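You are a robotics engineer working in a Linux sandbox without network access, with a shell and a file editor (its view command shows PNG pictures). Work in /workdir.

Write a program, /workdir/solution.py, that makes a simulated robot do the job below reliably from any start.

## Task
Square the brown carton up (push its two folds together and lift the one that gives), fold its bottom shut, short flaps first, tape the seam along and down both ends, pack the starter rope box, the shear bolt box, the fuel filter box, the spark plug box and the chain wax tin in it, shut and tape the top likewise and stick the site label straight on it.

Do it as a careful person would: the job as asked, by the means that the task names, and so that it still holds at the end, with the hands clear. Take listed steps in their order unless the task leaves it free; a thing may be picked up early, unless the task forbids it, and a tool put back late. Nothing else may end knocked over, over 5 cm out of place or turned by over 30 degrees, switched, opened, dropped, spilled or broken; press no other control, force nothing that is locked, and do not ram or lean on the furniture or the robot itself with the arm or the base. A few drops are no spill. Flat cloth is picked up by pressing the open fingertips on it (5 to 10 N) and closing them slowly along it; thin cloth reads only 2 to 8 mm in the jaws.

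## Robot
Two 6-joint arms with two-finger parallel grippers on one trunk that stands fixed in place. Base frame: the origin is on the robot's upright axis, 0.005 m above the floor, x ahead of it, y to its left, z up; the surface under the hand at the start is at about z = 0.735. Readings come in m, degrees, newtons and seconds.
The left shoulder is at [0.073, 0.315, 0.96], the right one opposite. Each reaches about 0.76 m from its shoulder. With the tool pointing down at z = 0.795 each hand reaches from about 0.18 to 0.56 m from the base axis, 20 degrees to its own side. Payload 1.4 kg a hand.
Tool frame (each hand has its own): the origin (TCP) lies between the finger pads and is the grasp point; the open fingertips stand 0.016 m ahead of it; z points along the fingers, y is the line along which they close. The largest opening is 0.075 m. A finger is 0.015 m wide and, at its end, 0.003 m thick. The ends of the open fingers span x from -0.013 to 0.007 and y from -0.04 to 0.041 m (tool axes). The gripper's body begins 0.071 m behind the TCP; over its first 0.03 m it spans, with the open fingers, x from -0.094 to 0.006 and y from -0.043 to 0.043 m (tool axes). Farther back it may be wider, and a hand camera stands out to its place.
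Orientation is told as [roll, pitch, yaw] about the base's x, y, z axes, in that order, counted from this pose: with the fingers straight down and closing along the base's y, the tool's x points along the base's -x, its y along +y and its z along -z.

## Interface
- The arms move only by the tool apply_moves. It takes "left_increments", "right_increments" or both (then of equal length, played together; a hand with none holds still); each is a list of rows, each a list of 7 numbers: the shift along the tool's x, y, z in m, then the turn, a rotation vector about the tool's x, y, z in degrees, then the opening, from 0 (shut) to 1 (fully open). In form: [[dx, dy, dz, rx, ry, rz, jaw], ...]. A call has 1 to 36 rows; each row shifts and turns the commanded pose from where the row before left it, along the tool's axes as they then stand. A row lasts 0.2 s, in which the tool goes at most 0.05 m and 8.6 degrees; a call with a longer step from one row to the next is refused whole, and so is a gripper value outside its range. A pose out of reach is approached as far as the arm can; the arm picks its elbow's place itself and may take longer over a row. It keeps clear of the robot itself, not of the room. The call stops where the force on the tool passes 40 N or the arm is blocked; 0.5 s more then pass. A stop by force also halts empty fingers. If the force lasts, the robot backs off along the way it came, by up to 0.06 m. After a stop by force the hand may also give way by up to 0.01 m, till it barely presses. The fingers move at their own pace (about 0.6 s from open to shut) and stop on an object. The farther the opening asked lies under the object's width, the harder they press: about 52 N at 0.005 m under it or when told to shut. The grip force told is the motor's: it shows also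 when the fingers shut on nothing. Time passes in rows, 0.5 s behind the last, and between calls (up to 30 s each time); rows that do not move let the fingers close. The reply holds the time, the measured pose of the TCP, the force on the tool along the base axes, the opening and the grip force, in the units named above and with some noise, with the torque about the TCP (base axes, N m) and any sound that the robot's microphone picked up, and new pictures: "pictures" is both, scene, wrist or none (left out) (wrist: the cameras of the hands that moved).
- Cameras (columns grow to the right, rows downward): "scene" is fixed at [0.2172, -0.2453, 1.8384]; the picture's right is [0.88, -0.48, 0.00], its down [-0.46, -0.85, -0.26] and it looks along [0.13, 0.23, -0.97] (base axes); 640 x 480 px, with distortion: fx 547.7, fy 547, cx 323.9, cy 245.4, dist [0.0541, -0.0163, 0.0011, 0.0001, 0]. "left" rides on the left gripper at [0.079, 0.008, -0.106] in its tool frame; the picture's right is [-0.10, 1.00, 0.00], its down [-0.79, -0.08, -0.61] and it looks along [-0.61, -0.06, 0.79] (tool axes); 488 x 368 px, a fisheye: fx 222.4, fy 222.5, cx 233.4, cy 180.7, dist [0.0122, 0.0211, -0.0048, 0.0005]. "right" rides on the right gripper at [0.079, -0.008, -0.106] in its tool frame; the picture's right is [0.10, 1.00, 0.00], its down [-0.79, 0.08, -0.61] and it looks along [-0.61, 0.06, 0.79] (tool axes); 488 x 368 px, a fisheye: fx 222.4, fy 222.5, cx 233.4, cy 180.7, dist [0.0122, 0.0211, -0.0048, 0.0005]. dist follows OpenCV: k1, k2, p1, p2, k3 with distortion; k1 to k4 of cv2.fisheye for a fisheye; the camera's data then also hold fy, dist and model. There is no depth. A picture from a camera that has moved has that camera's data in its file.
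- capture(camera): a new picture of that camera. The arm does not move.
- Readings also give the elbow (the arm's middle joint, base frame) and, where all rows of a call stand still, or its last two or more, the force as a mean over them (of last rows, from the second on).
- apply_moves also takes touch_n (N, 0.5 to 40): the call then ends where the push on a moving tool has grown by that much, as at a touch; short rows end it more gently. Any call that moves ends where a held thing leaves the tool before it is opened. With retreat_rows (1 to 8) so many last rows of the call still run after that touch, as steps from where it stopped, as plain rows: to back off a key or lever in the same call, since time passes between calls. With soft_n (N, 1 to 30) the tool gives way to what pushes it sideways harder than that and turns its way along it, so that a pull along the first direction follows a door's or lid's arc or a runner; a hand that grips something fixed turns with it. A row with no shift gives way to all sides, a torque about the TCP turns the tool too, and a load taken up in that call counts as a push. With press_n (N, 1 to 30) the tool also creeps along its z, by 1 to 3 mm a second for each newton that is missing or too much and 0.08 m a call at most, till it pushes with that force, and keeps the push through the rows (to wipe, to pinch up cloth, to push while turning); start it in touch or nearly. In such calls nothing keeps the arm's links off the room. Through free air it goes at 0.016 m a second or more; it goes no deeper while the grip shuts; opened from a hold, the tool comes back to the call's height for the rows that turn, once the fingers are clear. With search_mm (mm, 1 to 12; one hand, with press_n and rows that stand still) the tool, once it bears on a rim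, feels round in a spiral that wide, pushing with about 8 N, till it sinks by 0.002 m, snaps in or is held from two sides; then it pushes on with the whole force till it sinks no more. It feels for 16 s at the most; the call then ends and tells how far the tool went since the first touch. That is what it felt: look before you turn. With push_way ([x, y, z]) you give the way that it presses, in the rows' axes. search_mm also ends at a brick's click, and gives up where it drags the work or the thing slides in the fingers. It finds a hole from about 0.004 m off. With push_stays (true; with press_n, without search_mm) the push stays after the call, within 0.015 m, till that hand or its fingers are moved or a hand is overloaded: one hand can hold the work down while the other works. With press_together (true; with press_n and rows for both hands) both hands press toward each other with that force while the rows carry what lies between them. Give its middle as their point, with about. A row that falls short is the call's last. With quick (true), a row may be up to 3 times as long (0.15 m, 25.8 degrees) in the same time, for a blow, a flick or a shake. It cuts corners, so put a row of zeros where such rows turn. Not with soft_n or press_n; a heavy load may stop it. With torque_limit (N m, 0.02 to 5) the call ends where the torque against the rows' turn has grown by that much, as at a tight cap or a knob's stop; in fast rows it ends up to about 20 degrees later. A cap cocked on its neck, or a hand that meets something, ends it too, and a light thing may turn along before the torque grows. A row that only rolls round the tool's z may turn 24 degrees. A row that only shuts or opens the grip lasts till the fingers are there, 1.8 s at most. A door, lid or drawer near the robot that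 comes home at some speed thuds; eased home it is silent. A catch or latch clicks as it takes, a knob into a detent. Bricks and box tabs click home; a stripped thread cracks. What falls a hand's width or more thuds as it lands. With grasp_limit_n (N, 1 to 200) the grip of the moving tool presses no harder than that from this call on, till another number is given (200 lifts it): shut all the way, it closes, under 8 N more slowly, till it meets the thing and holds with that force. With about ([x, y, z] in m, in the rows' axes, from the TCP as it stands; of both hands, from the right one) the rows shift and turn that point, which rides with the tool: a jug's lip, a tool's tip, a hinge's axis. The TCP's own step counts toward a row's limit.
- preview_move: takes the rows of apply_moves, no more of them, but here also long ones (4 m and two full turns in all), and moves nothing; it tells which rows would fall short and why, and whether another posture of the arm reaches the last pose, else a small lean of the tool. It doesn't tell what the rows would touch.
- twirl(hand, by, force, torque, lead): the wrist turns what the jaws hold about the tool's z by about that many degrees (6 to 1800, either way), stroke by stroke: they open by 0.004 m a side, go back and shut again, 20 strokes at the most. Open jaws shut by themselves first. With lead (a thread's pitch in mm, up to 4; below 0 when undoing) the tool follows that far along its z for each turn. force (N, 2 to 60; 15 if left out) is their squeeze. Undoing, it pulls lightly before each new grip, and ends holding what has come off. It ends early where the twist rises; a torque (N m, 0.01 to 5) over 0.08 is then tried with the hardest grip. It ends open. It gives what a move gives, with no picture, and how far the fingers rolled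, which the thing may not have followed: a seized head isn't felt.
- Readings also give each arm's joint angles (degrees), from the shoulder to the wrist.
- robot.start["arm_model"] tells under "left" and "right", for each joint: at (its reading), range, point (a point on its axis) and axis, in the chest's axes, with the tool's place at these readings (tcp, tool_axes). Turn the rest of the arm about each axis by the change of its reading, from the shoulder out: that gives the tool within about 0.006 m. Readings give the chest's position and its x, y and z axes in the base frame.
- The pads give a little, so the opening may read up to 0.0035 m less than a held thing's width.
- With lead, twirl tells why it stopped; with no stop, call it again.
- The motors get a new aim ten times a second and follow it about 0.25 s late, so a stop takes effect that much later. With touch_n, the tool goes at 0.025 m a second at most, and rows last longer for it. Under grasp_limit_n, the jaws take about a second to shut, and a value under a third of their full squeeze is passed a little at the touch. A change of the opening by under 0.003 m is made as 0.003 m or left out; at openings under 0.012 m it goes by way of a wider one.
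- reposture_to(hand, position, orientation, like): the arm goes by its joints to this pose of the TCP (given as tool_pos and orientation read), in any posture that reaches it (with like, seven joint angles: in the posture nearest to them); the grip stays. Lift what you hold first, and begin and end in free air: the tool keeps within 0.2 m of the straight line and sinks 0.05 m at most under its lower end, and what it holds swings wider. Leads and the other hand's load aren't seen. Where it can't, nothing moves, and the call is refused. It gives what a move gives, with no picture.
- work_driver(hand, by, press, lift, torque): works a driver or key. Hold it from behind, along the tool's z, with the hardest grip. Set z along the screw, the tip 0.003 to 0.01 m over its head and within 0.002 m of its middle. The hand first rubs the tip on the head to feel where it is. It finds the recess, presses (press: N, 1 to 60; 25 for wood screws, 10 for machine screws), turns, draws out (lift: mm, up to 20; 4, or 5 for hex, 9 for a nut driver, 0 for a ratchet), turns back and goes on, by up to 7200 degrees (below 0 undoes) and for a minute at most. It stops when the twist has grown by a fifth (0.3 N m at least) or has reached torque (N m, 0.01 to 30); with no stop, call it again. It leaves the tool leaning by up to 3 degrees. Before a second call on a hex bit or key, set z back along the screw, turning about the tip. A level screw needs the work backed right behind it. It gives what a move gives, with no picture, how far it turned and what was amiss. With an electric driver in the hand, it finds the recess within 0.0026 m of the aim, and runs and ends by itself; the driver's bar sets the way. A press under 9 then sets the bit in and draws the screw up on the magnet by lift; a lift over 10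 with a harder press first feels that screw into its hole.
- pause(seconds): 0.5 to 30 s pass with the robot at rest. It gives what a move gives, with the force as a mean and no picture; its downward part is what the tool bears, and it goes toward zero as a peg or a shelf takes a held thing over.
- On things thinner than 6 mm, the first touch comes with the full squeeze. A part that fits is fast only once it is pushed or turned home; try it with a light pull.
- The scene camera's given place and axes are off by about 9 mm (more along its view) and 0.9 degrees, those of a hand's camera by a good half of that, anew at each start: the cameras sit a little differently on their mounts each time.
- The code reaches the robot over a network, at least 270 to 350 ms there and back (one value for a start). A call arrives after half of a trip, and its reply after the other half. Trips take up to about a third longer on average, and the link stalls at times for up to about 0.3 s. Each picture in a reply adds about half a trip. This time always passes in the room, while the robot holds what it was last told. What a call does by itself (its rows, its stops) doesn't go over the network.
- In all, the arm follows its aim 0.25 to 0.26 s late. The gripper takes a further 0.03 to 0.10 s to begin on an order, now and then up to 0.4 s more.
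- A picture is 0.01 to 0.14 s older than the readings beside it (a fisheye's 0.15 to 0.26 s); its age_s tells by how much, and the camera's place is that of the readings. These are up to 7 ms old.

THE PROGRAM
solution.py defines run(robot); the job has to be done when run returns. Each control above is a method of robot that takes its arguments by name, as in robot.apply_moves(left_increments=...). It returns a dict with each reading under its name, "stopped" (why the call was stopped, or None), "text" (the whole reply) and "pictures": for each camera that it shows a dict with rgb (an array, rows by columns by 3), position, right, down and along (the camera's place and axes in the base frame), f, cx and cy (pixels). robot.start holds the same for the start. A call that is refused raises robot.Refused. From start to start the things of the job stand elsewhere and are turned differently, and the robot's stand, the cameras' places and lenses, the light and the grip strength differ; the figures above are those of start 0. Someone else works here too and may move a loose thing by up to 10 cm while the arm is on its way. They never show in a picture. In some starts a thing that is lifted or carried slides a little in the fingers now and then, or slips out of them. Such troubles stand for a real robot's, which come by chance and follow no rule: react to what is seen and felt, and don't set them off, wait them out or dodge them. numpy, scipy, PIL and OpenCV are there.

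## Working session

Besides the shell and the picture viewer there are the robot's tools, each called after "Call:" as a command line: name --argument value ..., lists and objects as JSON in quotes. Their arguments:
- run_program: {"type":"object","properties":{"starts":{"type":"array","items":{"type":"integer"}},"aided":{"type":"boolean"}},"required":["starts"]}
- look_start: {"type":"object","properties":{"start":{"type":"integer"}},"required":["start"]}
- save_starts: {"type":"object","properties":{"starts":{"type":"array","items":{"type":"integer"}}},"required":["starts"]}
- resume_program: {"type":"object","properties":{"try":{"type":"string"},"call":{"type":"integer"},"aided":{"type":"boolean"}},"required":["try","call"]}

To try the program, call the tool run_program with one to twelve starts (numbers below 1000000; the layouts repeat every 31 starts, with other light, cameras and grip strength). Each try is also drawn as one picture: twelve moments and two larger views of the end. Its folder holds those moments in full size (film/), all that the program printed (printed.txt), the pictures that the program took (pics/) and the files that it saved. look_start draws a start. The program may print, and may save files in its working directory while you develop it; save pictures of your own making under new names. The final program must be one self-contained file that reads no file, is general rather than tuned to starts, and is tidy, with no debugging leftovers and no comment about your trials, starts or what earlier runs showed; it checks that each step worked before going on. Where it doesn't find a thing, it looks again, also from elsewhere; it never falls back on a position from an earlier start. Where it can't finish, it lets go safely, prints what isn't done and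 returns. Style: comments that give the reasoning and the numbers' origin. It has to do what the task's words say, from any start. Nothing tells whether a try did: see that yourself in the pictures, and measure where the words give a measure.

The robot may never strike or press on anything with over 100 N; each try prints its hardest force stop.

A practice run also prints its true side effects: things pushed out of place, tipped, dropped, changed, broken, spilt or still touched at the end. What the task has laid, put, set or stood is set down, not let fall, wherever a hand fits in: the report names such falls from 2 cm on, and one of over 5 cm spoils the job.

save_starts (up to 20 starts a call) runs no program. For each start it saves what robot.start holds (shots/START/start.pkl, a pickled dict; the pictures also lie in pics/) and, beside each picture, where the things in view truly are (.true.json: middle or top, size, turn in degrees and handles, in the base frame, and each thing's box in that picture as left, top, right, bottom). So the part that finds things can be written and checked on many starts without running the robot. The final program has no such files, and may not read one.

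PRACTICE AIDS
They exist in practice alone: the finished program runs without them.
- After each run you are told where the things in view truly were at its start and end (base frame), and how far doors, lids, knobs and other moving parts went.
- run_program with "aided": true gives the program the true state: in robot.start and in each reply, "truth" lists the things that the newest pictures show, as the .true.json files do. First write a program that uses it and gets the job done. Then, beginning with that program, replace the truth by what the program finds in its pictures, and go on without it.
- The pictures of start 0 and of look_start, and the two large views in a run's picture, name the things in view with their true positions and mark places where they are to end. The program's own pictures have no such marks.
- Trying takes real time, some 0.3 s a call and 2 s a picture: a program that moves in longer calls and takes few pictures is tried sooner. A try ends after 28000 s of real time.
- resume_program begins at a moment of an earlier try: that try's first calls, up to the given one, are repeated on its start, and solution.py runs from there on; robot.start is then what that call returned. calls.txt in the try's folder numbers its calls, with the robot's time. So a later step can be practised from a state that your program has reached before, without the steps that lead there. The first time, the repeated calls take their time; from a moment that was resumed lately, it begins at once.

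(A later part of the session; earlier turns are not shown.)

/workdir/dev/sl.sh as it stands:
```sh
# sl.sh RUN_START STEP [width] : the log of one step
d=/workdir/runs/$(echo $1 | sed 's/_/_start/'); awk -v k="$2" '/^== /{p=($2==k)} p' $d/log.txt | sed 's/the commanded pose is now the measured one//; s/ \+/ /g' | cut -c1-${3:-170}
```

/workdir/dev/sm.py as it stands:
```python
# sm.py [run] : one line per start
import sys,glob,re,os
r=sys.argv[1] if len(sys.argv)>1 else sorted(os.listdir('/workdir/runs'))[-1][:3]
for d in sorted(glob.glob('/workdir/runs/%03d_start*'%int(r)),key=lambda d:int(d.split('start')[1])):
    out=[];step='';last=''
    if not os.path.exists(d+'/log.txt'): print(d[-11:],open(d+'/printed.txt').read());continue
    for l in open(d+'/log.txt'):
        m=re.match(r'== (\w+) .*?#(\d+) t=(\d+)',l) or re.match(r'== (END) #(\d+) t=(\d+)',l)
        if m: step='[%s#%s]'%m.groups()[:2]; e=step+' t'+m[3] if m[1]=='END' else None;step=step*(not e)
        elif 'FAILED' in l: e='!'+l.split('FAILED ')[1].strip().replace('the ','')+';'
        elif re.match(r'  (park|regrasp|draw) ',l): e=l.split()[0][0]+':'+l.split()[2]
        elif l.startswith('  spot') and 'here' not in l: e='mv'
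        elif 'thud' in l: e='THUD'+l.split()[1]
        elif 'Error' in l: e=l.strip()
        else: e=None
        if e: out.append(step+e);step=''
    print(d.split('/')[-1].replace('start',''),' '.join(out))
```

Call:
run_program --starts '[174,175,176,177,178,179,180,181,182,183,184,185]' --aided true

```text
start 174: the program ran to its end; ended at 1178 s after 340 calls; force stops 0; side effects: none; picture: runs/152_start174/film.png
truly, at the start (base frame, m): brown carton middle [0.451, -0.023, 0.732], turned -77.0 degrees; starter rope box middle [0.335, 0.308, 0.742], turned -179.0 degrees; brown carton inside top [0.407, -0.034, 0.809], turned -77.0 degrees; shear bolt box middle [0.319, 0.231, 0.745], turned -178.0 degrees; fuel filter box middle [0.379, 0.147, 0.749], turned 32.0 degrees; spark plug box middle [0.408, 0.471, 0.743], turned -130.0 degrees; chain wax tin middle [0.397, -0.584, 0.748], turned -109.0 degrees; site label middle [0.523, 0.267, 0.805], turned -91.0 degrees; brown carton back bottom flap middle [0.399, -0.19, 0.741], turned to 0.0 degrees (shut 90.0, open 0.0); brown carton front bottom flap middle [0.364, -0.044, 0.732], turned to 0.0 degrees (shut 90.0, open 0.0); brown carton left bottom flap middle [0.36, -0.009, 0.739], turned to 0.0 degrees (shut 90.0, open 0.0); brown carton back wall middle [0.485, -0.169, 0.741], turned to 178.0 degrees (shut 90.0, open 0.0); brown carton left wall middle [0.443, 0.011, 0.739], turned to 2.0 degrees (shut 90.0, open 0.0); brown carton back top flap middle [0.572, -0.149, 0.741], turned to 0.0 degrees (shut 90.0, open 0.0); brown carton front top flap middle [0.537, -0.003, 0.732], turned to 0.0 degrees (shut 90.0, open 0.0); brown carton left top flap middle [0.525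, 0.03, 0.739], turned to 0.0 degrees (shut 90.0, open 0.0)
truly, at the end (base frame, m): brown carton middle [0.421, 0.027, 0.783], turned 16.0 degrees; site label middle [0.476, -0.034, 0.835], turned -75.0 degrees; red tape gun middle [0.454, -0.373, 0.759], turned -5.0 degrees
truly, parts that move: brown carton back bottom flap turns from 90 (shut) to 0 (open) degrees: 0 at the start, -8.6 to 90.8 on the way, 90 at the end; brown carton front bottom flap turns from 90 (shut) to 0 (open) degrees: 0 at the start, -1.5 to 90.9 on the way, 90 at the end; brown carton left bottom flap turns from 90 (shut) to 0 (open) degrees: 0 at the start, 0 to 163.2 on the way, 89.7 at the end; brown carton back wall turns from 90 (shut) to 0 (open) degrees: 178 at the start, 45 to 178 on the way, 89.6 at the end; brown carton left wall turns from 90 (shut) to 0 (open) degrees: 2 at the start, 2 to 135 on the way, 90.4 at the end; brown carton back top flap turns from 90 (shut) to 0 (open) degrees: 0 at the start, -0.9 to 90.6 on the way, 90.5 at the end; brown carton front top flap turns from 90 (shut) to 0 (open) degrees: 0 at the start, 0 to 90.7 on the way, 90.6 at the end; brown carton left top flap turns from 90 (shut) to 0 (open) degrees: 0 at the start, -2.8 to 158.5 on the way, 94.5 at the end

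start 175: the program ran to its end; ended at 1147 s after 338 calls; force stops 0; side effects: none; picture: runs/152_start175/film.png
truly, at the start (base frame, m): brown carton middle [0.407, -0.016, 0.739], turned -91.0 degrees; starter rope box middle [0.445, 0.27, 0.749], turned 92.0 degrees; brown carton inside top [0.363, -0.015, 0.816], turned -91.0 degrees; shear bolt box middle [0.314, 0.344, 0.752], turned -160.0 degrees; fuel filter box middle [0.381, 0.162, 0.756], turned -12.0 degrees; spark plug box middle [0.392, 0.389, 0.75], turned 100.0 degrees; chain wax tin middle [0.289, -0.526, 0.755], turned -5.0 degrees; site label middle [0.517, 0.196, 0.813], turned -91.0 degrees; brown carton back bottom flap middle [0.315, -0.164, 0.748], turned to 0.0 degrees (shut 90.0, open 0.0); brown carton front bottom flap middle [0.319, -0.014, 0.739], turned to 0.0 degrees (shut 90.0, open 0.0); brown carton back wall middle [0.404, -0.166, 0.748], turned to 178.0 degrees (shut 90.0, open 0.0); brown carton left bottom flap middle [0.323, 0.021, 0.746], turned to 0.0 degrees (shut 90.0, open 0.0); brown carton left wall middle [0.408, 0.019, 0.746], turned to 2.0 degrees (shut 90.0, open 0.0); brown carton back top flap middle [0.493, -0.168, 0.748], turned to 0.0 degrees (shut 90.0, open 0.0); brown carton front top flap middle [0.496, -0.018, 0.739], turned to 0.0 degrees (shut 90.0, open 0.0); brown carton left top flap middle [0.493, 0.017, 0.746], turned to 0.0 degrees (shut 90.0, open 0.0)
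truly, at the end (base frame, m): brown carton middle [0.416, 0.053, 0.79], turned 20.0 degrees; site label middle [0.449, 0.016, 0.842], turned -69.0 degrees; red tape gun middle [0.427, -0.384, 0.766], turned 4.0 degrees
truly, parts that move: brown carton back bottom flap turns from 90 (shut) to 0 (open) degrees: 0 at the start, -7.7 to 90.6 on the way, 90 at the end; brown carton front bottom flap turns from 90 (shut) to 0 (open) degrees: 0 at the start, -1.5 to 90.7 on the way, 90 at the end; brown carton back wall turns from 90 (shut) to 0 (open) degrees: 178 at the start, 45 to 178 on the way, 88.9 at the end; brown carton left bottom flap turns from 90 (shut) to 0 (open) degrees: 0 at the start, 0 to 161 on the way, 89.7 at the end; brown carton left wall turns from 90 (shut) to 0 (open) degrees: 2 at the start, 2 to 135 on the way, 91.1 at the end; brown carton back top flap turns from 90 (shut) to 0 (open) degrees: 0 at the start, -1.5 to 90.6 on the way, 90.5 at the end; brown carton front top flap turns from 90 (shut) to 0 (open) degrees: 0 at the start, 0 to 90.7 on the way, 90.6 at the end; brown carton left top flap turns from 90 (shut) to 0 (open) degrees: 0 at the start, -0.8 to 161.4 on the way, 95.9 at the end

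start 176: the program ran to its end; ended at 1191 s after 349 calls; force stops 0; side effects: none; picture: runs/152_start176/film.png
truly, at the start (base frame, m): brown carton middle [0.414, 0.099, 0.737], turned -87.0 degrees; starter rope box middle [0.269, 0.406, 0.747], turned 83.0 degrees; brown carton inside top [0.369, 0.097, 0.813], turned -87.0 degrees; shear bolt box middle [0.507, 0.437, 0.75], turned -169.0 degrees; fuel filter box middle [0.357, 0.497, 0.754], turned -39.0 degrees; spark plug box middle [0.328, 0.258, 0.748], turned 148.0 degrees; chain wax tin middle [0.352, -0.437, 0.752], turned 63.0 degrees; site label middle [0.508, 0.319, 0.81], turned -87.0 degrees; red tape gun middle [0.456, -0.268, 0.764], turned 9.0 degrees; label feeder middle [0.534, 0.32, 0.772], turned -87.0 degrees; brown carton right bottom flap middle [0.339, -0.09, 0.739], turned to -0.0 degrees (shut 90.0, open 0.0); brown carton left bottom flap middle [0.327, 0.13, 0.743], turned to 0.0 degrees (shut 90.0, open 0.0); brown carton right wall middle [0.423, -0.086, 0.739], turned to 2.0 degrees (shut 90.0, open 0.0); brown carton left wall middle [0.412, 0.134, 0.743], turned to 2.0 degrees (shut 90.0, open 0.0); brown carton back bottom flap middle [0.333, -0.055, 0.746], turned to 0.0 degrees (shut 90.0, open 0.0); brown carton front bottom flap middle [0.325, 0.094, 0.737], turned to 0.0 degrees (shut 90.0, open 0.0)
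truly, at the end (base frame, m): brown carton middle [0.424, 0.027, 0.787], turned 15.0 degrees; site label middle [0.453, -0.013, 0.839], turned -75.0 degrees; label feeder middle [0.534, 0.32, 0.772], turned -87.0 degrees
truly, parts that move: brown carton right bottom flap turns from 90 (shut) to 0 (open) degrees: -0 at the start, -0 to 161.6 on the way, 89.7 at the end; brown carton left bottom flap turns from 90 (shut) to 0 (open) degrees: 0 at the start, 0 to 159.9 on the way, 89.7 at the end; brown carton right wall turns from 90 (shut) to 0 (open) degrees: 2 at the start, 2 to 135 on the way, 90.3 at the end; brown carton left wall turns from 90 (shut) to 0 (open) degrees: 2 at the start, 2 to 135 on the way, 90.3 at the end; brown carton back bottom flap turns from 90 (shut) to 0 (open) degrees: 0 at the start, -5.7 to 90.7 on the way, 90 at the end; brown carton front bottom flap turns from 90 (shut) to 0 (open) degrees: 0 at the start, -1.5 to 90.8 on the way, 90 at the end; brown carton left top flap turns from 90 (shut) to 0 (open) degrees: 0 at the start, -1.4 to 157.5 on the way, 94.8 at the end; brown carton front top flap turns from 90 (shut) to 0 (open) degrees: 0 at the start, 0 to 90.7 on the way, 90.6 at the end
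Once more, since there is no room to take the shear bolt box.

start 177: the program ran to its end; ended at 1214 s after 350 calls; force stops 0; side effects: none; picture: runs/152_start177/film.png
truly, at the start (base frame, m): brown carton middle [0.404, 0.123, 0.744], turned -80.0 degrees; starter rope box middle [0.397, 0.52, 0.754], turned 33.0 degrees; brown carton inside top [0.36, 0.115, 0.82], turned -80.0 degrees; shear bolt box middle [0.255, 0.499, 0.757], turned 77.0 degrees; fuel filter box middle [0.373, 0.346, 0.761], turned -56.0 degrees; spark plug box middle [0.239, 0.3, 0.755], turned 38.0 degrees; chain wax tin middle [0.385, -0.442, 0.759], turned 67.0 degrees; site label middle [0.47, 0.353, 0.817], turned -80.0 degrees; red tape gun middle [0.492, -0.236, 0.771], turned 16.0 degrees; brown carton right bottom flap middle [0.353, -0.074, 0.746], turned to -0.0 degrees (shut 90.0, open 0.0); brown carton back bottom flap middle [0.343, -0.04, 0.753], turned to 0.0 degrees (shut 90.0, open 0.0); brown carton right wall middle [0.437, -0.059, 0.746], turned to 2.0 degrees (shut 90.0, open 0.0); brown carton back wall middle [0.43, -0.025, 0.753], turned to 178.0 degrees (shut 90.0, open 0.0); label feeder middle [0.495, 0.358, 0.779], turned -80.0 degrees
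truly, at the end (base frame, m): brown carton middle [0.44, 0.061, 0.794], turned 15.0 degrees; site label middle [0.449, 0.018, 0.847], turned -74.0 degrees; label feeder middle [0.495, 0.358, 0.779], turned -80.0 degrees
truly, parts that move: brown carton right bottom flap turns from 90 (shut) to 0 (open) degrees: -0 at the start, -0 to 160.8 on the way, 89.7 at the end; brown carton back bottom flap turns from 90 (shut) to 0 (open) degrees: 0 at the start, -6.5 to 90.7 on the way, 90 at the end; brown carton right wall turns from 90 (shut) to 0 (open) degrees: 2 at the start, 2 to 135 on the way, 90.9 at the end; brown carton back wall turns from 90 (shut) to 0 (open) degrees: 178 at the start, 45 to 178 on the way, 89.1 at the end; brown carton left wall turns from 90 (shut) to 0 (open) degrees: 2 at the start, 2 to 135 on the way, 90.9 at the end; brown carton left top flap turns from 90 (shut) to 0 (open) degrees: 0 at the start, -1.4 to 160.6 on the way, 95.9 at the end; brown carton left bottom flap turns from 90 (shut) to 0 (open) degrees: 0 at the start, 0 to 162.3 on the way, 89.7 at the end; brown carton front bottom flap turns from 90 (shut) to 0 (open) degrees: 0 at the start, -1.5 to 90.8 on the way, 90 at the end
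Once more, since a move ended early (out of reach).

start 178: the program ran to its end; ended at 1258 s after 383 calls; force stops 0; side effects: none; picture: runs/152_start178/film.png
truly, at the start (base frame, m): starter rope box middle [0.429, 0.503, 0.761], turned -89.0 degrees; brown carton inside top [0.44, 0.127, 0.828], turned -73.0 degrees; shear bolt box middle [0.327, 0.407, 0.764], turned -21.0 degrees; fuel filter box middle [0.315, 0.534, 0.768], turned 159.0 degrees; spark plug box middle [0.45, 0.334, 0.762], turned 94.0 degrees; chain wax tin middle [0.453, -0.39, 0.767], turned 28.0 degrees; site label middle [0.569, 0.394, 0.825], turned -75.0 degrees; brown carton back bottom flap middle [0.441, -0.029, 0.76], turned to 0.0 degrees (shut 90.0, open 0.0); brown carton front bottom flap middle [0.398, 0.114, 0.751], turned to 0.0 degrees (shut 90.0, open 0.0); brown carton left bottom flap middle [0.392, 0.149, 0.758], turned to 0.0 degrees (shut 90.0, open 0.0); brown carton right bottom flap middle [0.455, -0.062, 0.754], turned to -0.0 degrees (shut 90.0, open 0.0); brown carton back wall middle [0.526, -0.004, 0.76], turned to 178.0 degrees (shut 90.0, open 0.0); brown carton left wall middle [0.473, 0.173, 0.758], turned to 2.0 degrees (shut 90.0, open 0.0); brown carton right wall middle [0.536, -0.038, 0.754], turned to 2.0 degrees (shut 90.0, open 0.0); label feeder middle [0.594, 0.4, 0.787], turned -75.0 degrees; brown carton left top flap middle [0.555, 0.198, 0.758], turned to 0.0 degrees (shut 90.0, open 0.0)
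truly, at the end (base frame, m): brown carton middle [0.417, 0.07, 0.802], turned 26.0 degrees; site label middle [0.454, 0.036, 0.854], turned -64.0 degrees; label feeder middle [0.594, 0.4, 0.787], turned -75.0 degrees
truly, parts that move: brown carton back bottom flap turns from 90 (shut) to 0 (open) degrees: 0 at the start, -6.2 to 90.8 on the way, 90 at the end; brown carton front bottom flap turns from 90 (shut) to 0 (open) degrees: 0 at the start, -1.5 to 90.7 on the way, 90 at the end; brown carton left bottom flap turns from 90 (shut) to 0 (open) degrees: 0 at the start, 0 to 158.8 on the way, 89.7 at the end; brown carton right bottom flap turns from 90 (shut) to 0 (open) degrees: -0 at the start, -0 to 160.4 on the way, 89.7 at the end; brown carton back wall turns from 90 (shut) to 0 (open) degrees: 178 at the start, 45 to 178 on the way, 89.3 at the end; brown carton left wall turns from 90 (shut) to 0 (open) degrees: 2 at the start, 2 to 135 on the way, 90.7 at the end; brown carton right wall turns from 90 (shut) to 0 (open) degrees: 2 at the start, 2 to 135 on the way, 90.7 at the end; brown carton left top flap turns from 90 (shut) to 0 (open) degrees: 0 at the start, -6.2 to 158.1 on the way, 94.2 at the end
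Once more, since a move ended early (stopped in row 5 (left hand): the held thing left the tool; the commanded pose is now the measured one).
Once more, since the grasp missed the spark plug box.
Once more, since the spark plug box is not where the hands expect it.
Once more, since a move ended early (stopped in row 5 (left hand): the held thing left the tool; the commanded pose is now the measured one).

start 179: the program ran to its end; ended at 1254 s after 373 calls; force stops 0; side effects: none; picture: runs/152_start179/film.png
truly, at the start (base frame, m): starter rope box middle [0.526, 0.468, 0.744], turned 4.0 degrees; brown carton inside top [0.492, 0.072, 0.811], turned -80.0 degrees; shear bolt box middle [0.417, 0.456, 0.747], turned -79.0 degrees; fuel filter box middle [0.527, 0.23, 0.751], turned 7.0 degrees; spark plug box middle [0.387, 0.22, 0.745], turned -153.0 degrees; chain wax tin middle [0.555, -0.491, 0.75], turned 137.0 degrees; site label middle [0.601, 0.31, 0.808], turned -80.0 degrees; brown carton left bottom flap middle [0.446, 0.099, 0.741], turned to 0.0 degrees (shut 90.0, open 0.0); brown carton front bottom flap middle [0.448, 0.064, 0.734], turned to 0.0 degrees (shut 90.0, open 0.0); brown carton back bottom flap middle [0.474, -0.083, 0.743], turned to 0.0 degrees (shut 90.0, open 0.0); brown carton right bottom flap middle [0.484, -0.117, 0.737], turned to -0.0 degrees (shut 90.0, open 0.0); brown carton left wall middle [0.529, 0.114, 0.741], turned to 2.0 degrees (shut 90.0, open 0.0); brown carton back wall middle [0.562, -0.068, 0.743], turned to 178.0 degrees (shut 90.0, open 0.0); brown carton right wall middle [0.568, -0.103, 0.737], turned to 2.0 degrees (shut 90.0, open 0.0); label feeder middle [0.627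, 0.314, 0.77], turned -80.0 degrees; brown carton left top flap middle [0.613, 0.129, 0.741], turned to 0.0 degrees (shut 90.0, open 0.0)
truly, at the end (base frame, m): brown carton middle [0.47, 0.025, 0.785], turned 14.0 degrees; site label middle [0.476, -0.024, 0.837], turned -77.0 degrees
truly, parts that move: brown carton left bottom flap turns from 90 (shut) to 0 (open) degrees: 0 at the start, 0 to 159.8 on the way, 89.7 at the end; brown carton front bottom flap turns from 90 (shut) to 0 (open) degrees: 0 at the start, -1.1 to 90.5 on the way, 90 at the end; brown carton back bottom flap turns from 90 (shut) to 0 (open) degrees: 0 at the start, -7.4 to 90.5 on the way, 90 at the end; brown carton right bottom flap turns from 90 (shut) to 0 (open) degrees: -0 at the start, -0 to 158.6 on the way, 89.7 at the end; brown carton left wall turns from 90 (shut) to 0 (open) degrees: 2 at the start, 2 to 135 on the way, 91.7 at the end; brown carton back wall turns from 90 (shut) to 0 (open) degrees: 178 at the start, 45 to 178 on the way, 88.3 at the end; brown carton right wall turns from 90 (shut) to 0 (open) degrees: 2 at the start, 2 to 135 on the way, 91.7 at the end; brown carton left top flap turns from 90 (shut) to 0 (open) degrees: 0 at the start, 0 to 148.9 on the way, 91.8 at the end

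start 180: the program ran to its end; ended at 202 s after 75 calls; force stops 0; side effects: none; picture: runs/152_start180/film.png
truly, at the start (base frame, m): starter rope box middle [0.446, 0.268, 0.754], turned 147.0 degrees; brown carton inside top [0.466, 0.02, 0.821], turned -93.0 degrees; shear bolt box middle [0.385, 0.442, 0.757], turned -2.0 degrees; fuel filter box middle [0.579, 0.41, 0.761], turned 22.0 degrees; spark plug box middle [0.352, 0.252, 0.755], turned 113.0 degrees; chain wax tin middle [0.388, -0.487, 0.76], turned -16.0 degrees; site label middle [0.603, 0.276, 0.817], turned -94.0 degrees; brown carton left bottom flap middle [0.428, 0.057, 0.75], turned to 0.0 degrees (shut 90.0, open 0.0); brown carton front bottom flap middle [0.422, 0.022, 0.744], turned to 0.0 degrees (shut 90.0, open 0.0); red tape gun middle [0.506, -0.342, 0.771], turned 7.0 degrees; brown carton left wall middle [0.512, 0.053, 0.75], turned to 2.0 degrees (shut 90.0, open 0.0); label feeder middle [0.629, 0.274, 0.78], turned -94.0 degrees; brown carton left top flap middle [0.597, 0.049, 0.75], turned to 0.0 degrees (shut 90.0, open 0.0); brown carton back bottom flap middle [0.415, -0.128, 0.753], turned to 0.0 degrees (shut 90.0, open 0.0); brown carton front top flap middle [0.599, 0.013, 0.744], turned to 0.0 degrees (shut 90.0, open 0.0); brown carton back wall middle [0.503, -0.132, 0.753], turned to 178.0 degrees (shut 90.0, open 0.0)
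truly, at the end (base frame, m): brown carton middle [0.511, 0.018, 0.744], turned -93.0 degrees; starter rope box middle [0.446, 0.268, 0.754], turned 147.0 degrees; brown carton inside top [0.466, 0.02, 0.821], turned -93.0 degrees; shear bolt box middle [0.385, 0.442, 0.757], turned -2.0 degrees; fuel filter box middle [0.579, 0.41, 0.761], turned 22.0 degrees; spark plug box middle [0.352, 0.252, 0.755], turned 113.0 degrees; chain wax tin middle [0.388, -0.487, 0.76], turned -16.0 degrees; site label middle [0.603, 0.276, 0.817], turned -94.0 degrees; red tape gun middle [0.506, -0.342, 0.771], turned 7.0 degrees; brown carton right bottom flap middle [0.417, -0.163, 0.747], turned to -0.0 degrees (shut 90.0, open 0.0); brown carton back bottom flap middle [0.415, -0.128, 0.753], turned to 0.0 degrees (shut 90.0, open 0.0); brown carton right wall middle [0.502, -0.167, 0.747], turned to 2.0 degrees (shut 90.0, open 0.0)
truly, parts that move: brown carton left bottom flap turns from 90 (shut) to 0 (open) degrees: 0 at the start, 0 to 0 on the way, 0 at the end; brown carton front bottom flap turns from 90 (shut) to 0 (open) degrees: 0 at the start, 0 to 0 on the way, 0 at the end; brown carton left wall turns from 90 (shut) to 0 (open) degrees: 2 at the start, 2 to 2 on the way, 2 at the end; brown carton left top flap turns from 90 (shut) to 0 (open) degrees: 0 at the start, 0 to 0 on the way, 0 at the end; brown carton back bottom flap turns from 90 (shut) to 0 (open) degrees: 0 at the start, 0 to 0 on the way, 0 at the end; brown carton front top flap turns from 90 (shut) to 0 (open) degrees: 0 at the start, 0 to 0 on the way, 0 at the end; brown carton back wall turns from 90 (shut) to 0 (open) degrees: 178 at the start, 178 to 178 on the way, 178 at the end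; brown carton back top flap turns from 90 (shut) to 0 (open) degrees: 0 at the start, 0 to 0 on the way, 0 at the end
Once more, since the tape gun is nowhere to be seen.
FAIL 'lost'

start 181: the program ran to its end; ended at 1223 s after 346 calls; force stops 0; side effects: none; picture: runs/152_start181/film.png
truly, at the start (base frame, m): starter rope box middle [0.337, 0.183, 0.759], turned -147.0 degrees; brown carton inside top [0.456, -0.007, 0.825], turned -70.0 degrees; shear bolt box middle [0.427, 0.394, 0.762], turned 136.0 degrees; fuel filter box middle [0.286, 0.36, 0.766], turned -176.0 degrees; spark plug box middle [0.312, 0.065, 0.76], turned 103.0 degrees; chain wax tin middle [0.608, -0.568, 0.764], turned -179.0 degrees; site label middle [0.465, 0.257, 0.822], turned -105.0 degrees; brown carton front bottom flap middle [0.414, -0.022, 0.749], turned to 0.0 degrees (shut 90.0, open 0.0); brown carton left bottom flap middle [0.406, 0.012, 0.755], turned to 0.0 degrees (shut 90.0, open 0.0); brown carton back bottom flap middle [0.466, -0.163, 0.758], turned to 0.0 degrees (shut 90.0, open 0.0); brown carton right bottom flap middle [0.482, -0.195, 0.751], turned to -0.0 degrees (shut 90.0, open 0.0); brown carton left wall middle [0.485, 0.041, 0.755], turned to 2.0 degrees (shut 90.0, open 0.0); brown carton back wall middle [0.55, -0.132, 0.758], turned to 178.0 degrees (shut 90.0, open 0.0); label feeder middle [0.49, 0.25, 0.784], turned -105.0 degrees; brown carton right wall middle [0.562, -0.165, 0.751], turned to 2.0 degrees (shut 90.0, open 0.0); brown carton left top flap middle [0.565, 0.071, 0.755], turned to 0.0 degrees (shut 90.0, open 0.0)
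truly, at the end (base frame, m): brown carton middle [0.462, -0.04, 0.799], turned 4.0 degrees; site label middle [0.459, -0.086, 0.852], turned -86.0 degrees; red tape gun middle [0.561, -0.375, 0.776], turned 1.0 degrees
truly, parts that move: brown carton front bottom flap turns from 90 (shut) to 0 (open) degrees: 0 at the start, -1.5 to 90.5 on the way, 90 at the end; brown carton left bottom flap turns from 90 (shut) to 0 (open) degrees: 0 at the start, 0 to 163.4 on the way, 89.7 at the end; brown carton back bottom flap turns from 90 (shut) to 0 (open) degrees: 0 at the start, -4.6 to 90.5 on the way, 90 at the end; brown carton right bottom flap turns from 90 (shut) to 0 (open) degrees: -0 at the start, -0 to 159.6 on the way, 89.7 at the end; brown carton left wall turns from 90 (shut) to 0 (open) degrees: 2 at the start, 2 to 135 on the way, 92.1 at the end; brown carton back wall turns from 90 (shut) to 0 (open) degrees: 178 at the start, 45 to 178 on the way, 87.9 at the end; brown carton right wall turns from 90 (shut) to 0 (open) degrees: 2 at the start, 2 to 135 on the way, 92.1 at the end; brown carton left top flap turns from 90 (shut) to 0 (open) degrees: 0 at the start, 0 to 153.3 on the way, 91.5 at the end

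start 182: the program ran to its end; ended at 1293 s after 383 calls; force stops 1, the hardest at 40 N; side effects: none; picture: runs/152_start182/film.png
truly, at the start (base frame, m): starter rope box middle [0.53, 0.295, 0.757], turned -68.0 degrees; brown carton inside top [0.478, 0.047, 0.823], turned -84.0 degrees; shear bolt box middle [0.501, 0.492, 0.76], turned 57.0 degrees; fuel filter box middle [0.413, 0.349, 0.764], turned -27.0 degrees; spark plug box middle [0.375, 0.026, 0.758], turned 103.0 degrees; chain wax tin middle [0.483, -0.448, 0.762], turned -67.0 degrees; site label middle [0.669, 0.297, 0.82], turned -93.0 degrees; brown carton back bottom flap middle [0.449, -0.106, 0.756], turned to 0.0 degrees (shut 90.0, open 0.0); brown carton front bottom flap middle [0.434, 0.043, 0.747], turned to 0.0 degrees (shut 90.0, open 0.0); brown carton right bottom flap middle [0.457, -0.141, 0.749], turned to -0.0 degrees (shut 90.0, open 0.0); brown carton left bottom flap middle [0.434, 0.078, 0.753], turned to 0.0 degrees (shut 90.0, open 0.0); brown carton back wall middle [0.538, -0.097, 0.756], turned to 178.0 degrees (shut 90.0, open 0.0); brown carton right wall middle [0.542, -0.132, 0.749], turned to 2.0 degrees (shut 90.0, open 0.0); brown carton left wall middle [0.518, 0.087, 0.753], turned to 2.0 degrees (shut 90.0, open 0.0); brown carton back top flap middle [0.626, -0.088, 0.756], turned to 0.0 degrees (shut 90.0, open 0.0); red tape gun middle [0.55, -0.296, 0.774], turned 11.0 degrees
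truly, at the end (base frame, m): brown carton middle [0.494, 0.007, 0.797], turned 14.0 degrees; site label middle [0.502, -0.043, 0.85], turned -76.0 degrees
truly, parts that move: brown carton back bottom flap turns from 90 (shut) to 0 (open) degrees: 0 at the start, -7 to 90.5 on the way, 90 at the end; brown carton front bottom flap turns from 90 (shut) to 0 (open) degrees: 0 at the start, -0.1 to 90.5 on the way, 90 at the end; brown carton right bottom flap turns from 90 (shut) to 0 (open) degrees: -0 at the start, -0.1 to 157.9 on the way, 89.7 at the end; brown carton left bottom flap turns from 90 (shut) to 0 (open) degrees: 0 at the start, 0 to 161.7 on the way, 89.7 at the end; brown carton back wall turns from 90 (shut) to 0 (open) degrees: 178 at the start, 45.2 to 178 on the way, 87.6 at the end; brown carton right wall turns from 90 (shut) to 0 (open) degrees: 2 at the start, 2 to 134.8 on the way, 92.4 at the end; brown carton left wall turns from 90 (shut) to 0 (open) degrees: 2 at the start, 2 to 134.8 on the way, 92.4 at the end; brown carton back top flap turns from 90 (shut) to 0 (open) degrees: 0 at the start, -0.6 to 90.4 on the way, 90.3 at the end
Once more, since the carton does not stay square.

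start 183: the program ran to its end; ended at 1218 s after 348 calls; force stops 0; side effects: none; picture: runs/152_start183/film.png
truly, at the start (base frame, m): brown carton middle [0.412, 0.14, 0.735], turned -54.0 degrees; starter rope box middle [0.528, 0.552, 0.745], turned 134.0 degrees; brown carton inside top [0.376, 0.114, 0.811], turned -54.0 degrees; shear bolt box middle [0.381, 0.544, 0.748], turned -89.0 degrees; fuel filter box middle [0.373, 0.354, 0.752], turned -62.0 degrees; spark plug box middle [0.281, 0.342, 0.746], turned 90.0 degrees; chain wax tin middle [0.511, -0.364, 0.75], turned -34.0 degrees; site label middle [0.499, 0.384, 0.808], turned -76.0 degrees; brown carton front bottom flap middle [0.341, 0.088, 0.735], turned to 0.0 degrees (shut 90.0, open 0.0); brown carton left bottom flap middle [0.323, 0.118, 0.741], turned to 0.0 degrees (shut 90.0, open 0.0); brown carton back bottom flap middle [0.429, -0.033, 0.744], turned to 0.0 degrees (shut 90.0, open 0.0); brown carton left wall middle [0.391, 0.169, 0.741], turned to 2.0 degrees (shut 90.0, open 0.0); label feeder middle [0.525, 0.39, 0.77], turned -76.0 degrees; brown carton back wall middle [0.501, 0.019, 0.744], turned to 178.0 degrees (shut 90.0, open 0.0); brown carton left top flap middle [0.46, 0.219, 0.741], turned to 0.0 degrees (shut 90.0, open 0.0); brown carton front top flap middle [0.484, 0.193, 0.735], turned to 0.0 degrees (shut 90.0, open 0.0)
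truly, at the end (base frame, m): brown carton middle [0.419, 0.071, 0.785], turned 14.0 degrees; site label middle [0.463, 0.035, 0.838], turned -76.0 degrees; label feeder middle [0.524, 0.39, 0.77], turned -76.0 degrees
truly, parts that move: brown carton front bottom flap turns from 90 (shut) to 0 (open) degrees: 0 at the start, -1.5 to 90.8 on the way, 90 at the end; brown carton left bottom flap turns from 90 (shut) to 0 (open) degrees: 0 at the start, 0 to 160.4 on the way, 92.3 at the end; brown carton back bottom flap turns from 90 (shut) to 0 (open) degrees: 0 at the start, -7.2 to 90.8 on the way, 90 at the end; brown carton left wall turns from 90 (shut) to 0 (open) degrees: 2 at the start, 2 to 135 on the way, 90.1 at the end; brown carton back wall turns from 90 (shut) to 0 (open) degrees: 178 at the start, 45 to 178 on the way, 89.9 at the end; brown carton left top flap turns from 90 (shut) to 0 (open) degrees: 0 at the start, 0 to 159.5 on the way, 95.1 at the end; brown carton front top flap turns from 90 (shut) to 0 (open) degrees: 0 at the start, -0.5 to 90.7 on the way, 90.6 at the end; brown carton right bottom flap turns from 90 (shut) to 0 (open) degrees: -0 at the start, -0.7 to 159.7 on the way, 89.7 at the end

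start 184: the program ran to its end; ended at 1195 s after 339 calls; force stops 0; side effects: none; picture: runs/152_start184/film.png
truly, at the start (base frame, m): brown carton middle [0.372, -0.087, 0.743], turned -88.0 degrees; starter rope box middle [0.488, 0.338, 0.753], turned -155.0 degrees; brown carton inside top [0.327, -0.088, 0.82], turned -88.0 degrees; shear bolt box middle [0.358, 0.243, 0.756], turned -155.0 degrees; fuel filter box middle [0.391, 0.119, 0.76], turned -26.0 degrees; spark plug box middle [0.298, 0.126, 0.754], turned -99.0 degrees; chain wax tin middle [0.219, -0.616, 0.759], turned -48.0 degrees; site label middle [0.538, 0.153, 0.817], turned -97.0 degrees; brown carton front bottom flap middle [0.283, -0.089, 0.743], turned to 0.0 degrees (shut 90.0, open 0.0); brown carton left bottom flap middle [0.286, -0.054, 0.75], turned to 0.0 degrees (shut 90.0, open 0.0); brown carton left wall middle [0.371, -0.052, 0.75], turned to 2.0 degrees (shut 90.0, open 0.0); brown carton back bottom flap middle [0.288, -0.239, 0.752], turned to 0.0 degrees (shut 90.0, open 0.0); brown carton back wall middle [0.376, -0.236, 0.752], turned to 178.0 degrees (shut 90.0, open 0.0); brown carton front top flap middle [0.461, -0.084, 0.743], turned to 0.0 degrees (shut 90.0, open 0.0); brown carton left top flap middle [0.456, -0.049, 0.75], turned to 0.0 degrees (shut 90.0, open 0.0); brown carton back top flap middle [0.465, -0.234, 0.752], turned to 0.0 degrees (shut 90.0, open 0.0)
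truly, at the end (base frame, m): brown carton middle [0.42, 0.031, 0.794], turned 15.0 degrees; site label middle [0.465, -0.004, 0.846], turned -76.0 degrees; red tape gun middle [0.4, -0.495, 0.77], turned -3.0 degrees
truly, parts that move: brown carton front bottom flap turns from 90 (shut) to 0 (open) degrees: 0 at the start, -1.5 to 90.7 on the way, 90 at the end; brown carton left bottom flap turns from 90 (shut) to 0 (open) degrees: 0 at the start, 0 to 162.4 on the way, 89.7 at the end; brown carton left wall turns from 90 (shut) to 0 (open) degrees: 2 at the start, 2 to 135 on the way, 91.3 at the end; brown carton back bottom flap turns from 90 (shut) to 0 (open) degrees: 0 at the start, -7.9 to 90.6 on the way, 90 at the end; brown carton back wall turns from 90 (shut) to 0 (open) degrees: 178 at the start, 45 to 178 on the way, 88.7 at the end; brown carton front top flap turns from 90 (shut) to 0 (open) degrees: 0 at the start, 0 to 90.6 on the way, 90.5 at the end; brown carton left top flap turns from 90 (shut) to 0 (open) degrees: 0 at the start, 0 to 161.5 on the way, 95.8 at the end; brown carton back top flap turns from 90 (shut) to 0 (open) degrees: 0 at the start, -0.6 to 90.6 on the way, 90.5 at the end

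start 185: the program ran to its end; ended at 1201 s after 344 calls; force stops 0; side effects: none; picture: runs/152_start185/film.png
truly, at the start (base frame, m): starter rope box middle [0.28, 0.57, 0.761], turned 121.0 degrees; brown carton inside top [0.447, 0.193, 0.828], turned -71.0 degrees; shear bolt box middle [0.253, 0.462, 0.764], turned -169.0 degrees; fuel filter box middle [0.361, 0.361, 0.768], turned 102.0 degrees; spark plug box middle [0.279, 0.34, 0.762], turned -83.0 degrees; chain wax tin middle [0.538, -0.328, 0.767], turned -2.0 degrees; site label middle [0.476, 0.44, 0.824], turned -60.0 degrees; brown carton back bottom flap middle [0.455, 0.037, 0.76], turned to 0.0 degrees (shut 90.0, open 0.0); brown carton front bottom flap middle [0.405, 0.179, 0.751], turned to 0.0 degrees (shut 90.0, open 0.0); brown carton right bottom flap middle [0.47, 0.006, 0.753], turned to -0.0 degrees (shut 90.0, open 0.0); brown carton left bottom flap middle [0.397, 0.213, 0.757], turned to 0.0 degrees (shut 90.0, open 0.0); label feeder middle [0.498, 0.453, 0.787], turned -60.0 degrees; brown carton back wall middle [0.539, 0.067, 0.76], turned to 178.0 degrees (shut 90.0, open 0.0); brown carton left wall middle [0.477, 0.241, 0.757], turned to 2.0 degrees (shut 90.0, open 0.0); brown carton right wall middle [0.55, 0.033, 0.753], turned to 2.0 degrees (shut 90.0, open 0.0); brown carton left top flap middle [0.558, 0.269, 0.757], turned to 0.0 degrees (shut 90.0, open 0.0)
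truly, at the end (base frame, m): brown carton middle [0.473, -0.088, 0.801], turned -155.0 degrees; site label middle [0.461, 0.024, 0.854], turned -65.0 degrees; label feeder middle [0.498, 0.453, 0.787], turned -60.0 degrees
truly, parts that move: brown carton back bottom flap turns from 90 (shut) to 0 (open) degrees: 0 at the start, -6.3 to 90.8 on the way, 90 at the end; brown carton front bottom flap turns from 90 (shut) to 0 (open) degrees: 0 at the start, -1.5 to 90.7 on the way, 90 at the end; brown carton right bottom flap turns from 90 (shut) to 0 (open) degrees: -0 at the start, -0.1 to 161.8 on the way, 89.7 at the end; brown carton left bottom flap turns from 90 (shut) to 0 (open) degrees: 0 at the start, 0 to 159.7 on the way, 91.9 at the end; brown carton back wall turns from 90 (shut) to 0 (open) degrees: 178 at the start, 45 to 178 on the way, 89.6 at the end; brown carton left wall turns from 90 (shut) to 0 (open) degrees: 2 at the start, 2 to 135 on the way, 90.4 at the end; brown carton right wall turns from 90 (shut) to 0 (open) degrees: 2 at the start, 2 to 135 on the way, 90.4 at the end; brown carton left top flap turns from 90 (shut) to 0 (open) degrees: 0 at the start, 0 to 162.1 on the way, 96.5 at the end
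```

```bash
cd /workdir; python3 dev/sm.py 152; sh dev/sl.sh 152_180 0 220 | head -60; ls runs/152_start180 runs/152_start180/views | head -60
```

```text
152_174 [1#18]p:filter p:gun [4#81]mv [8#153]mv [14#247]mv [END#340] t1178
152_175 [1#18]p:filter [4#75]mv [8#147]mv [14#246]mv [END#338] t1147
152_176 [1#18]p:plug [4#75]mv [8#148]mv [9#169]!#171 there is no room to take shear bolt box; r:bolt [14#257]mv [END#349] t1191
152_177 [1#18]p:gun [4#74]mv [8#146]mv [10#180]r:filter [14#251]mv [17#308]!#329 reposture_to was refused: it found no way there; nothing moved; !#330 a move ended early (out of reach); !#333 a move ended early (out of reach); !#336 a move ended early (out of reach); [END#350] t1213
152_178 [1#18]p:plug p:gun [4#80]mv mv [8#160]mv !#176 a move ended early (stopped in row 5 (left hand): held thing left tool; commanded pose is now measured one); [11#218]!#224 grasp missed spark plug box; !#228 spark plug box is not where hands expect it; !#238 a move ended early (stopped in row 5 (left hand): held thing left tool; commanded pose is now measured one); [14#290]mv [END#383] t1258
152_179 [1#18]p:filter p:plug [4#84]mv p:gun [8#166]mv [10#202]mv [12#239]mv [14#281]mv [END#373] t1254
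152_180 [0#0]!#36 tape gun is nowhere to be seen; !#74 tape gun is nowhere to be seen;
152_181 [1#18]p:plug p:gun [4#84]mv [8#156]mv [14#255]mv [END#346] t1222
152_182 [1#18]p:plug p:gun !#49 carton does not stay square; p:rope !#75 a move ended early (stopped in row 30 (right hand): force on tool passed its limit at 40 N (readings are from after stop); commanded pose is now measured one); [4#108]mv [8#180]mv [10#214]mv [12#249]mv [14#291]mv [END#383] t1293
152_183 [1#18]p:filter p:gun [4#87]mv [8#160]mv [14#256]mv [END#348] t1218
152_184 [1#18]p:filter [3#49]mv [4#78]mv [8#150]mv [14#248]mv [END#339] t1195
152_185 [1#18]p:filter [4#75]mv p:gun [8#157]mv [14#252]mv [END#344] t1201
== 0 look round #0 t=0 cpu=0
 fit #18 tape gun NO [ 0.487 -0.341] [7] m0.40 5886 
 fit #18 spark plug box NO [0.345 0.254] [113] m0.51 1930 
 fit #18 chain wax tin NO [ 0.381 -0.487] [0] m0.45 1426 
 fit #36 tape gun NO [ 0.496 -0.339] [7] m0.55 3790 
 FAILED #36 the tape gun is nowhere to be seen
 fit #56 carton [ 0.497 -0.055] [-93 1 -1 0 5 4] m0.54 8212 d[0 0 0] brown=[0.511, 0.018] -93
 fit #56 tape gun NO [ 0.494 -0.34 ] [7] m0.48 5822 
 fit #56 label [0.594 0.277] [-4] m0.68 1267 d[0 0 0] 
 fit #56 starter rope box [0.439 0.27 ] [147] m0.72 2657 d[-1 0 0] 
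 fit #56 shear bolt box [0.377 0.442] [-3] m0.70 1657 d[-1 0 -1] 
 fit #56 fuel filter box [0.571 0.411] [22] m0.69 1279 d[0 1 1] 
 fit #56 spark plug box NO [0.344 0.253] [115] m0.52 1957 
 fit #56 chain wax tin NO [ 0.381 -0.487] [0] m0.43 1436 
 fit #74 tape gun NO [ 0.496 -0.339] [7] m0.55 3790 
 FAILED #74 the tape gun is nowhere to be seen
_fi:2909 <- find:1498 <- survey:1565 <- persist:1577 <- run:2924
 > fail #75 t=201 |l e[-1 -1 0] 0d F[1 0 1] g0 |r e[-1 2 0] 0d F[ 1 -1 1] g0 brown=[0.511, 0.018] -93
runs/152_start180:
calls.txt
fail.pkl
film
film.png
log.txt
pics
printed.txt
solution.py
state00.pkl
views

runs/152_start180/views:
002_left.pkl
002_right.pkl
004_left.pkl
004_right.pkl
006_left.pkl
006_right.pkl
008_left.pkl
008_right.pkl
010_left.pkl
010_right.pkl
012_left.pkl
012_right.pkl
014_left.pkl
014_right.pkl
016_left.pkl
016_right.pkl
018_left.pkl
018_right.pkl
022_left.pkl
024_left.pkl
026_left.pkl
028_left.pkl
030_right.pkl
032_right.pkl
034_right.pkl
036_right.pkl
040_left.pkl
040_right.pkl
042_left.pkl
042_right.pkl
044_left.pkl
044_right.pkl
046_left.pkl
046_right.pkl
048_left.pkl
048_right.pkl
050_left.pkl
050_right.pkl
052_left.pkl
052_right.pkl
054_left.pkl
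054_right.pkl
056_left.pkl
056_right.pkl
060_left.pkl
062_left.pkl
064_left.pkl
```

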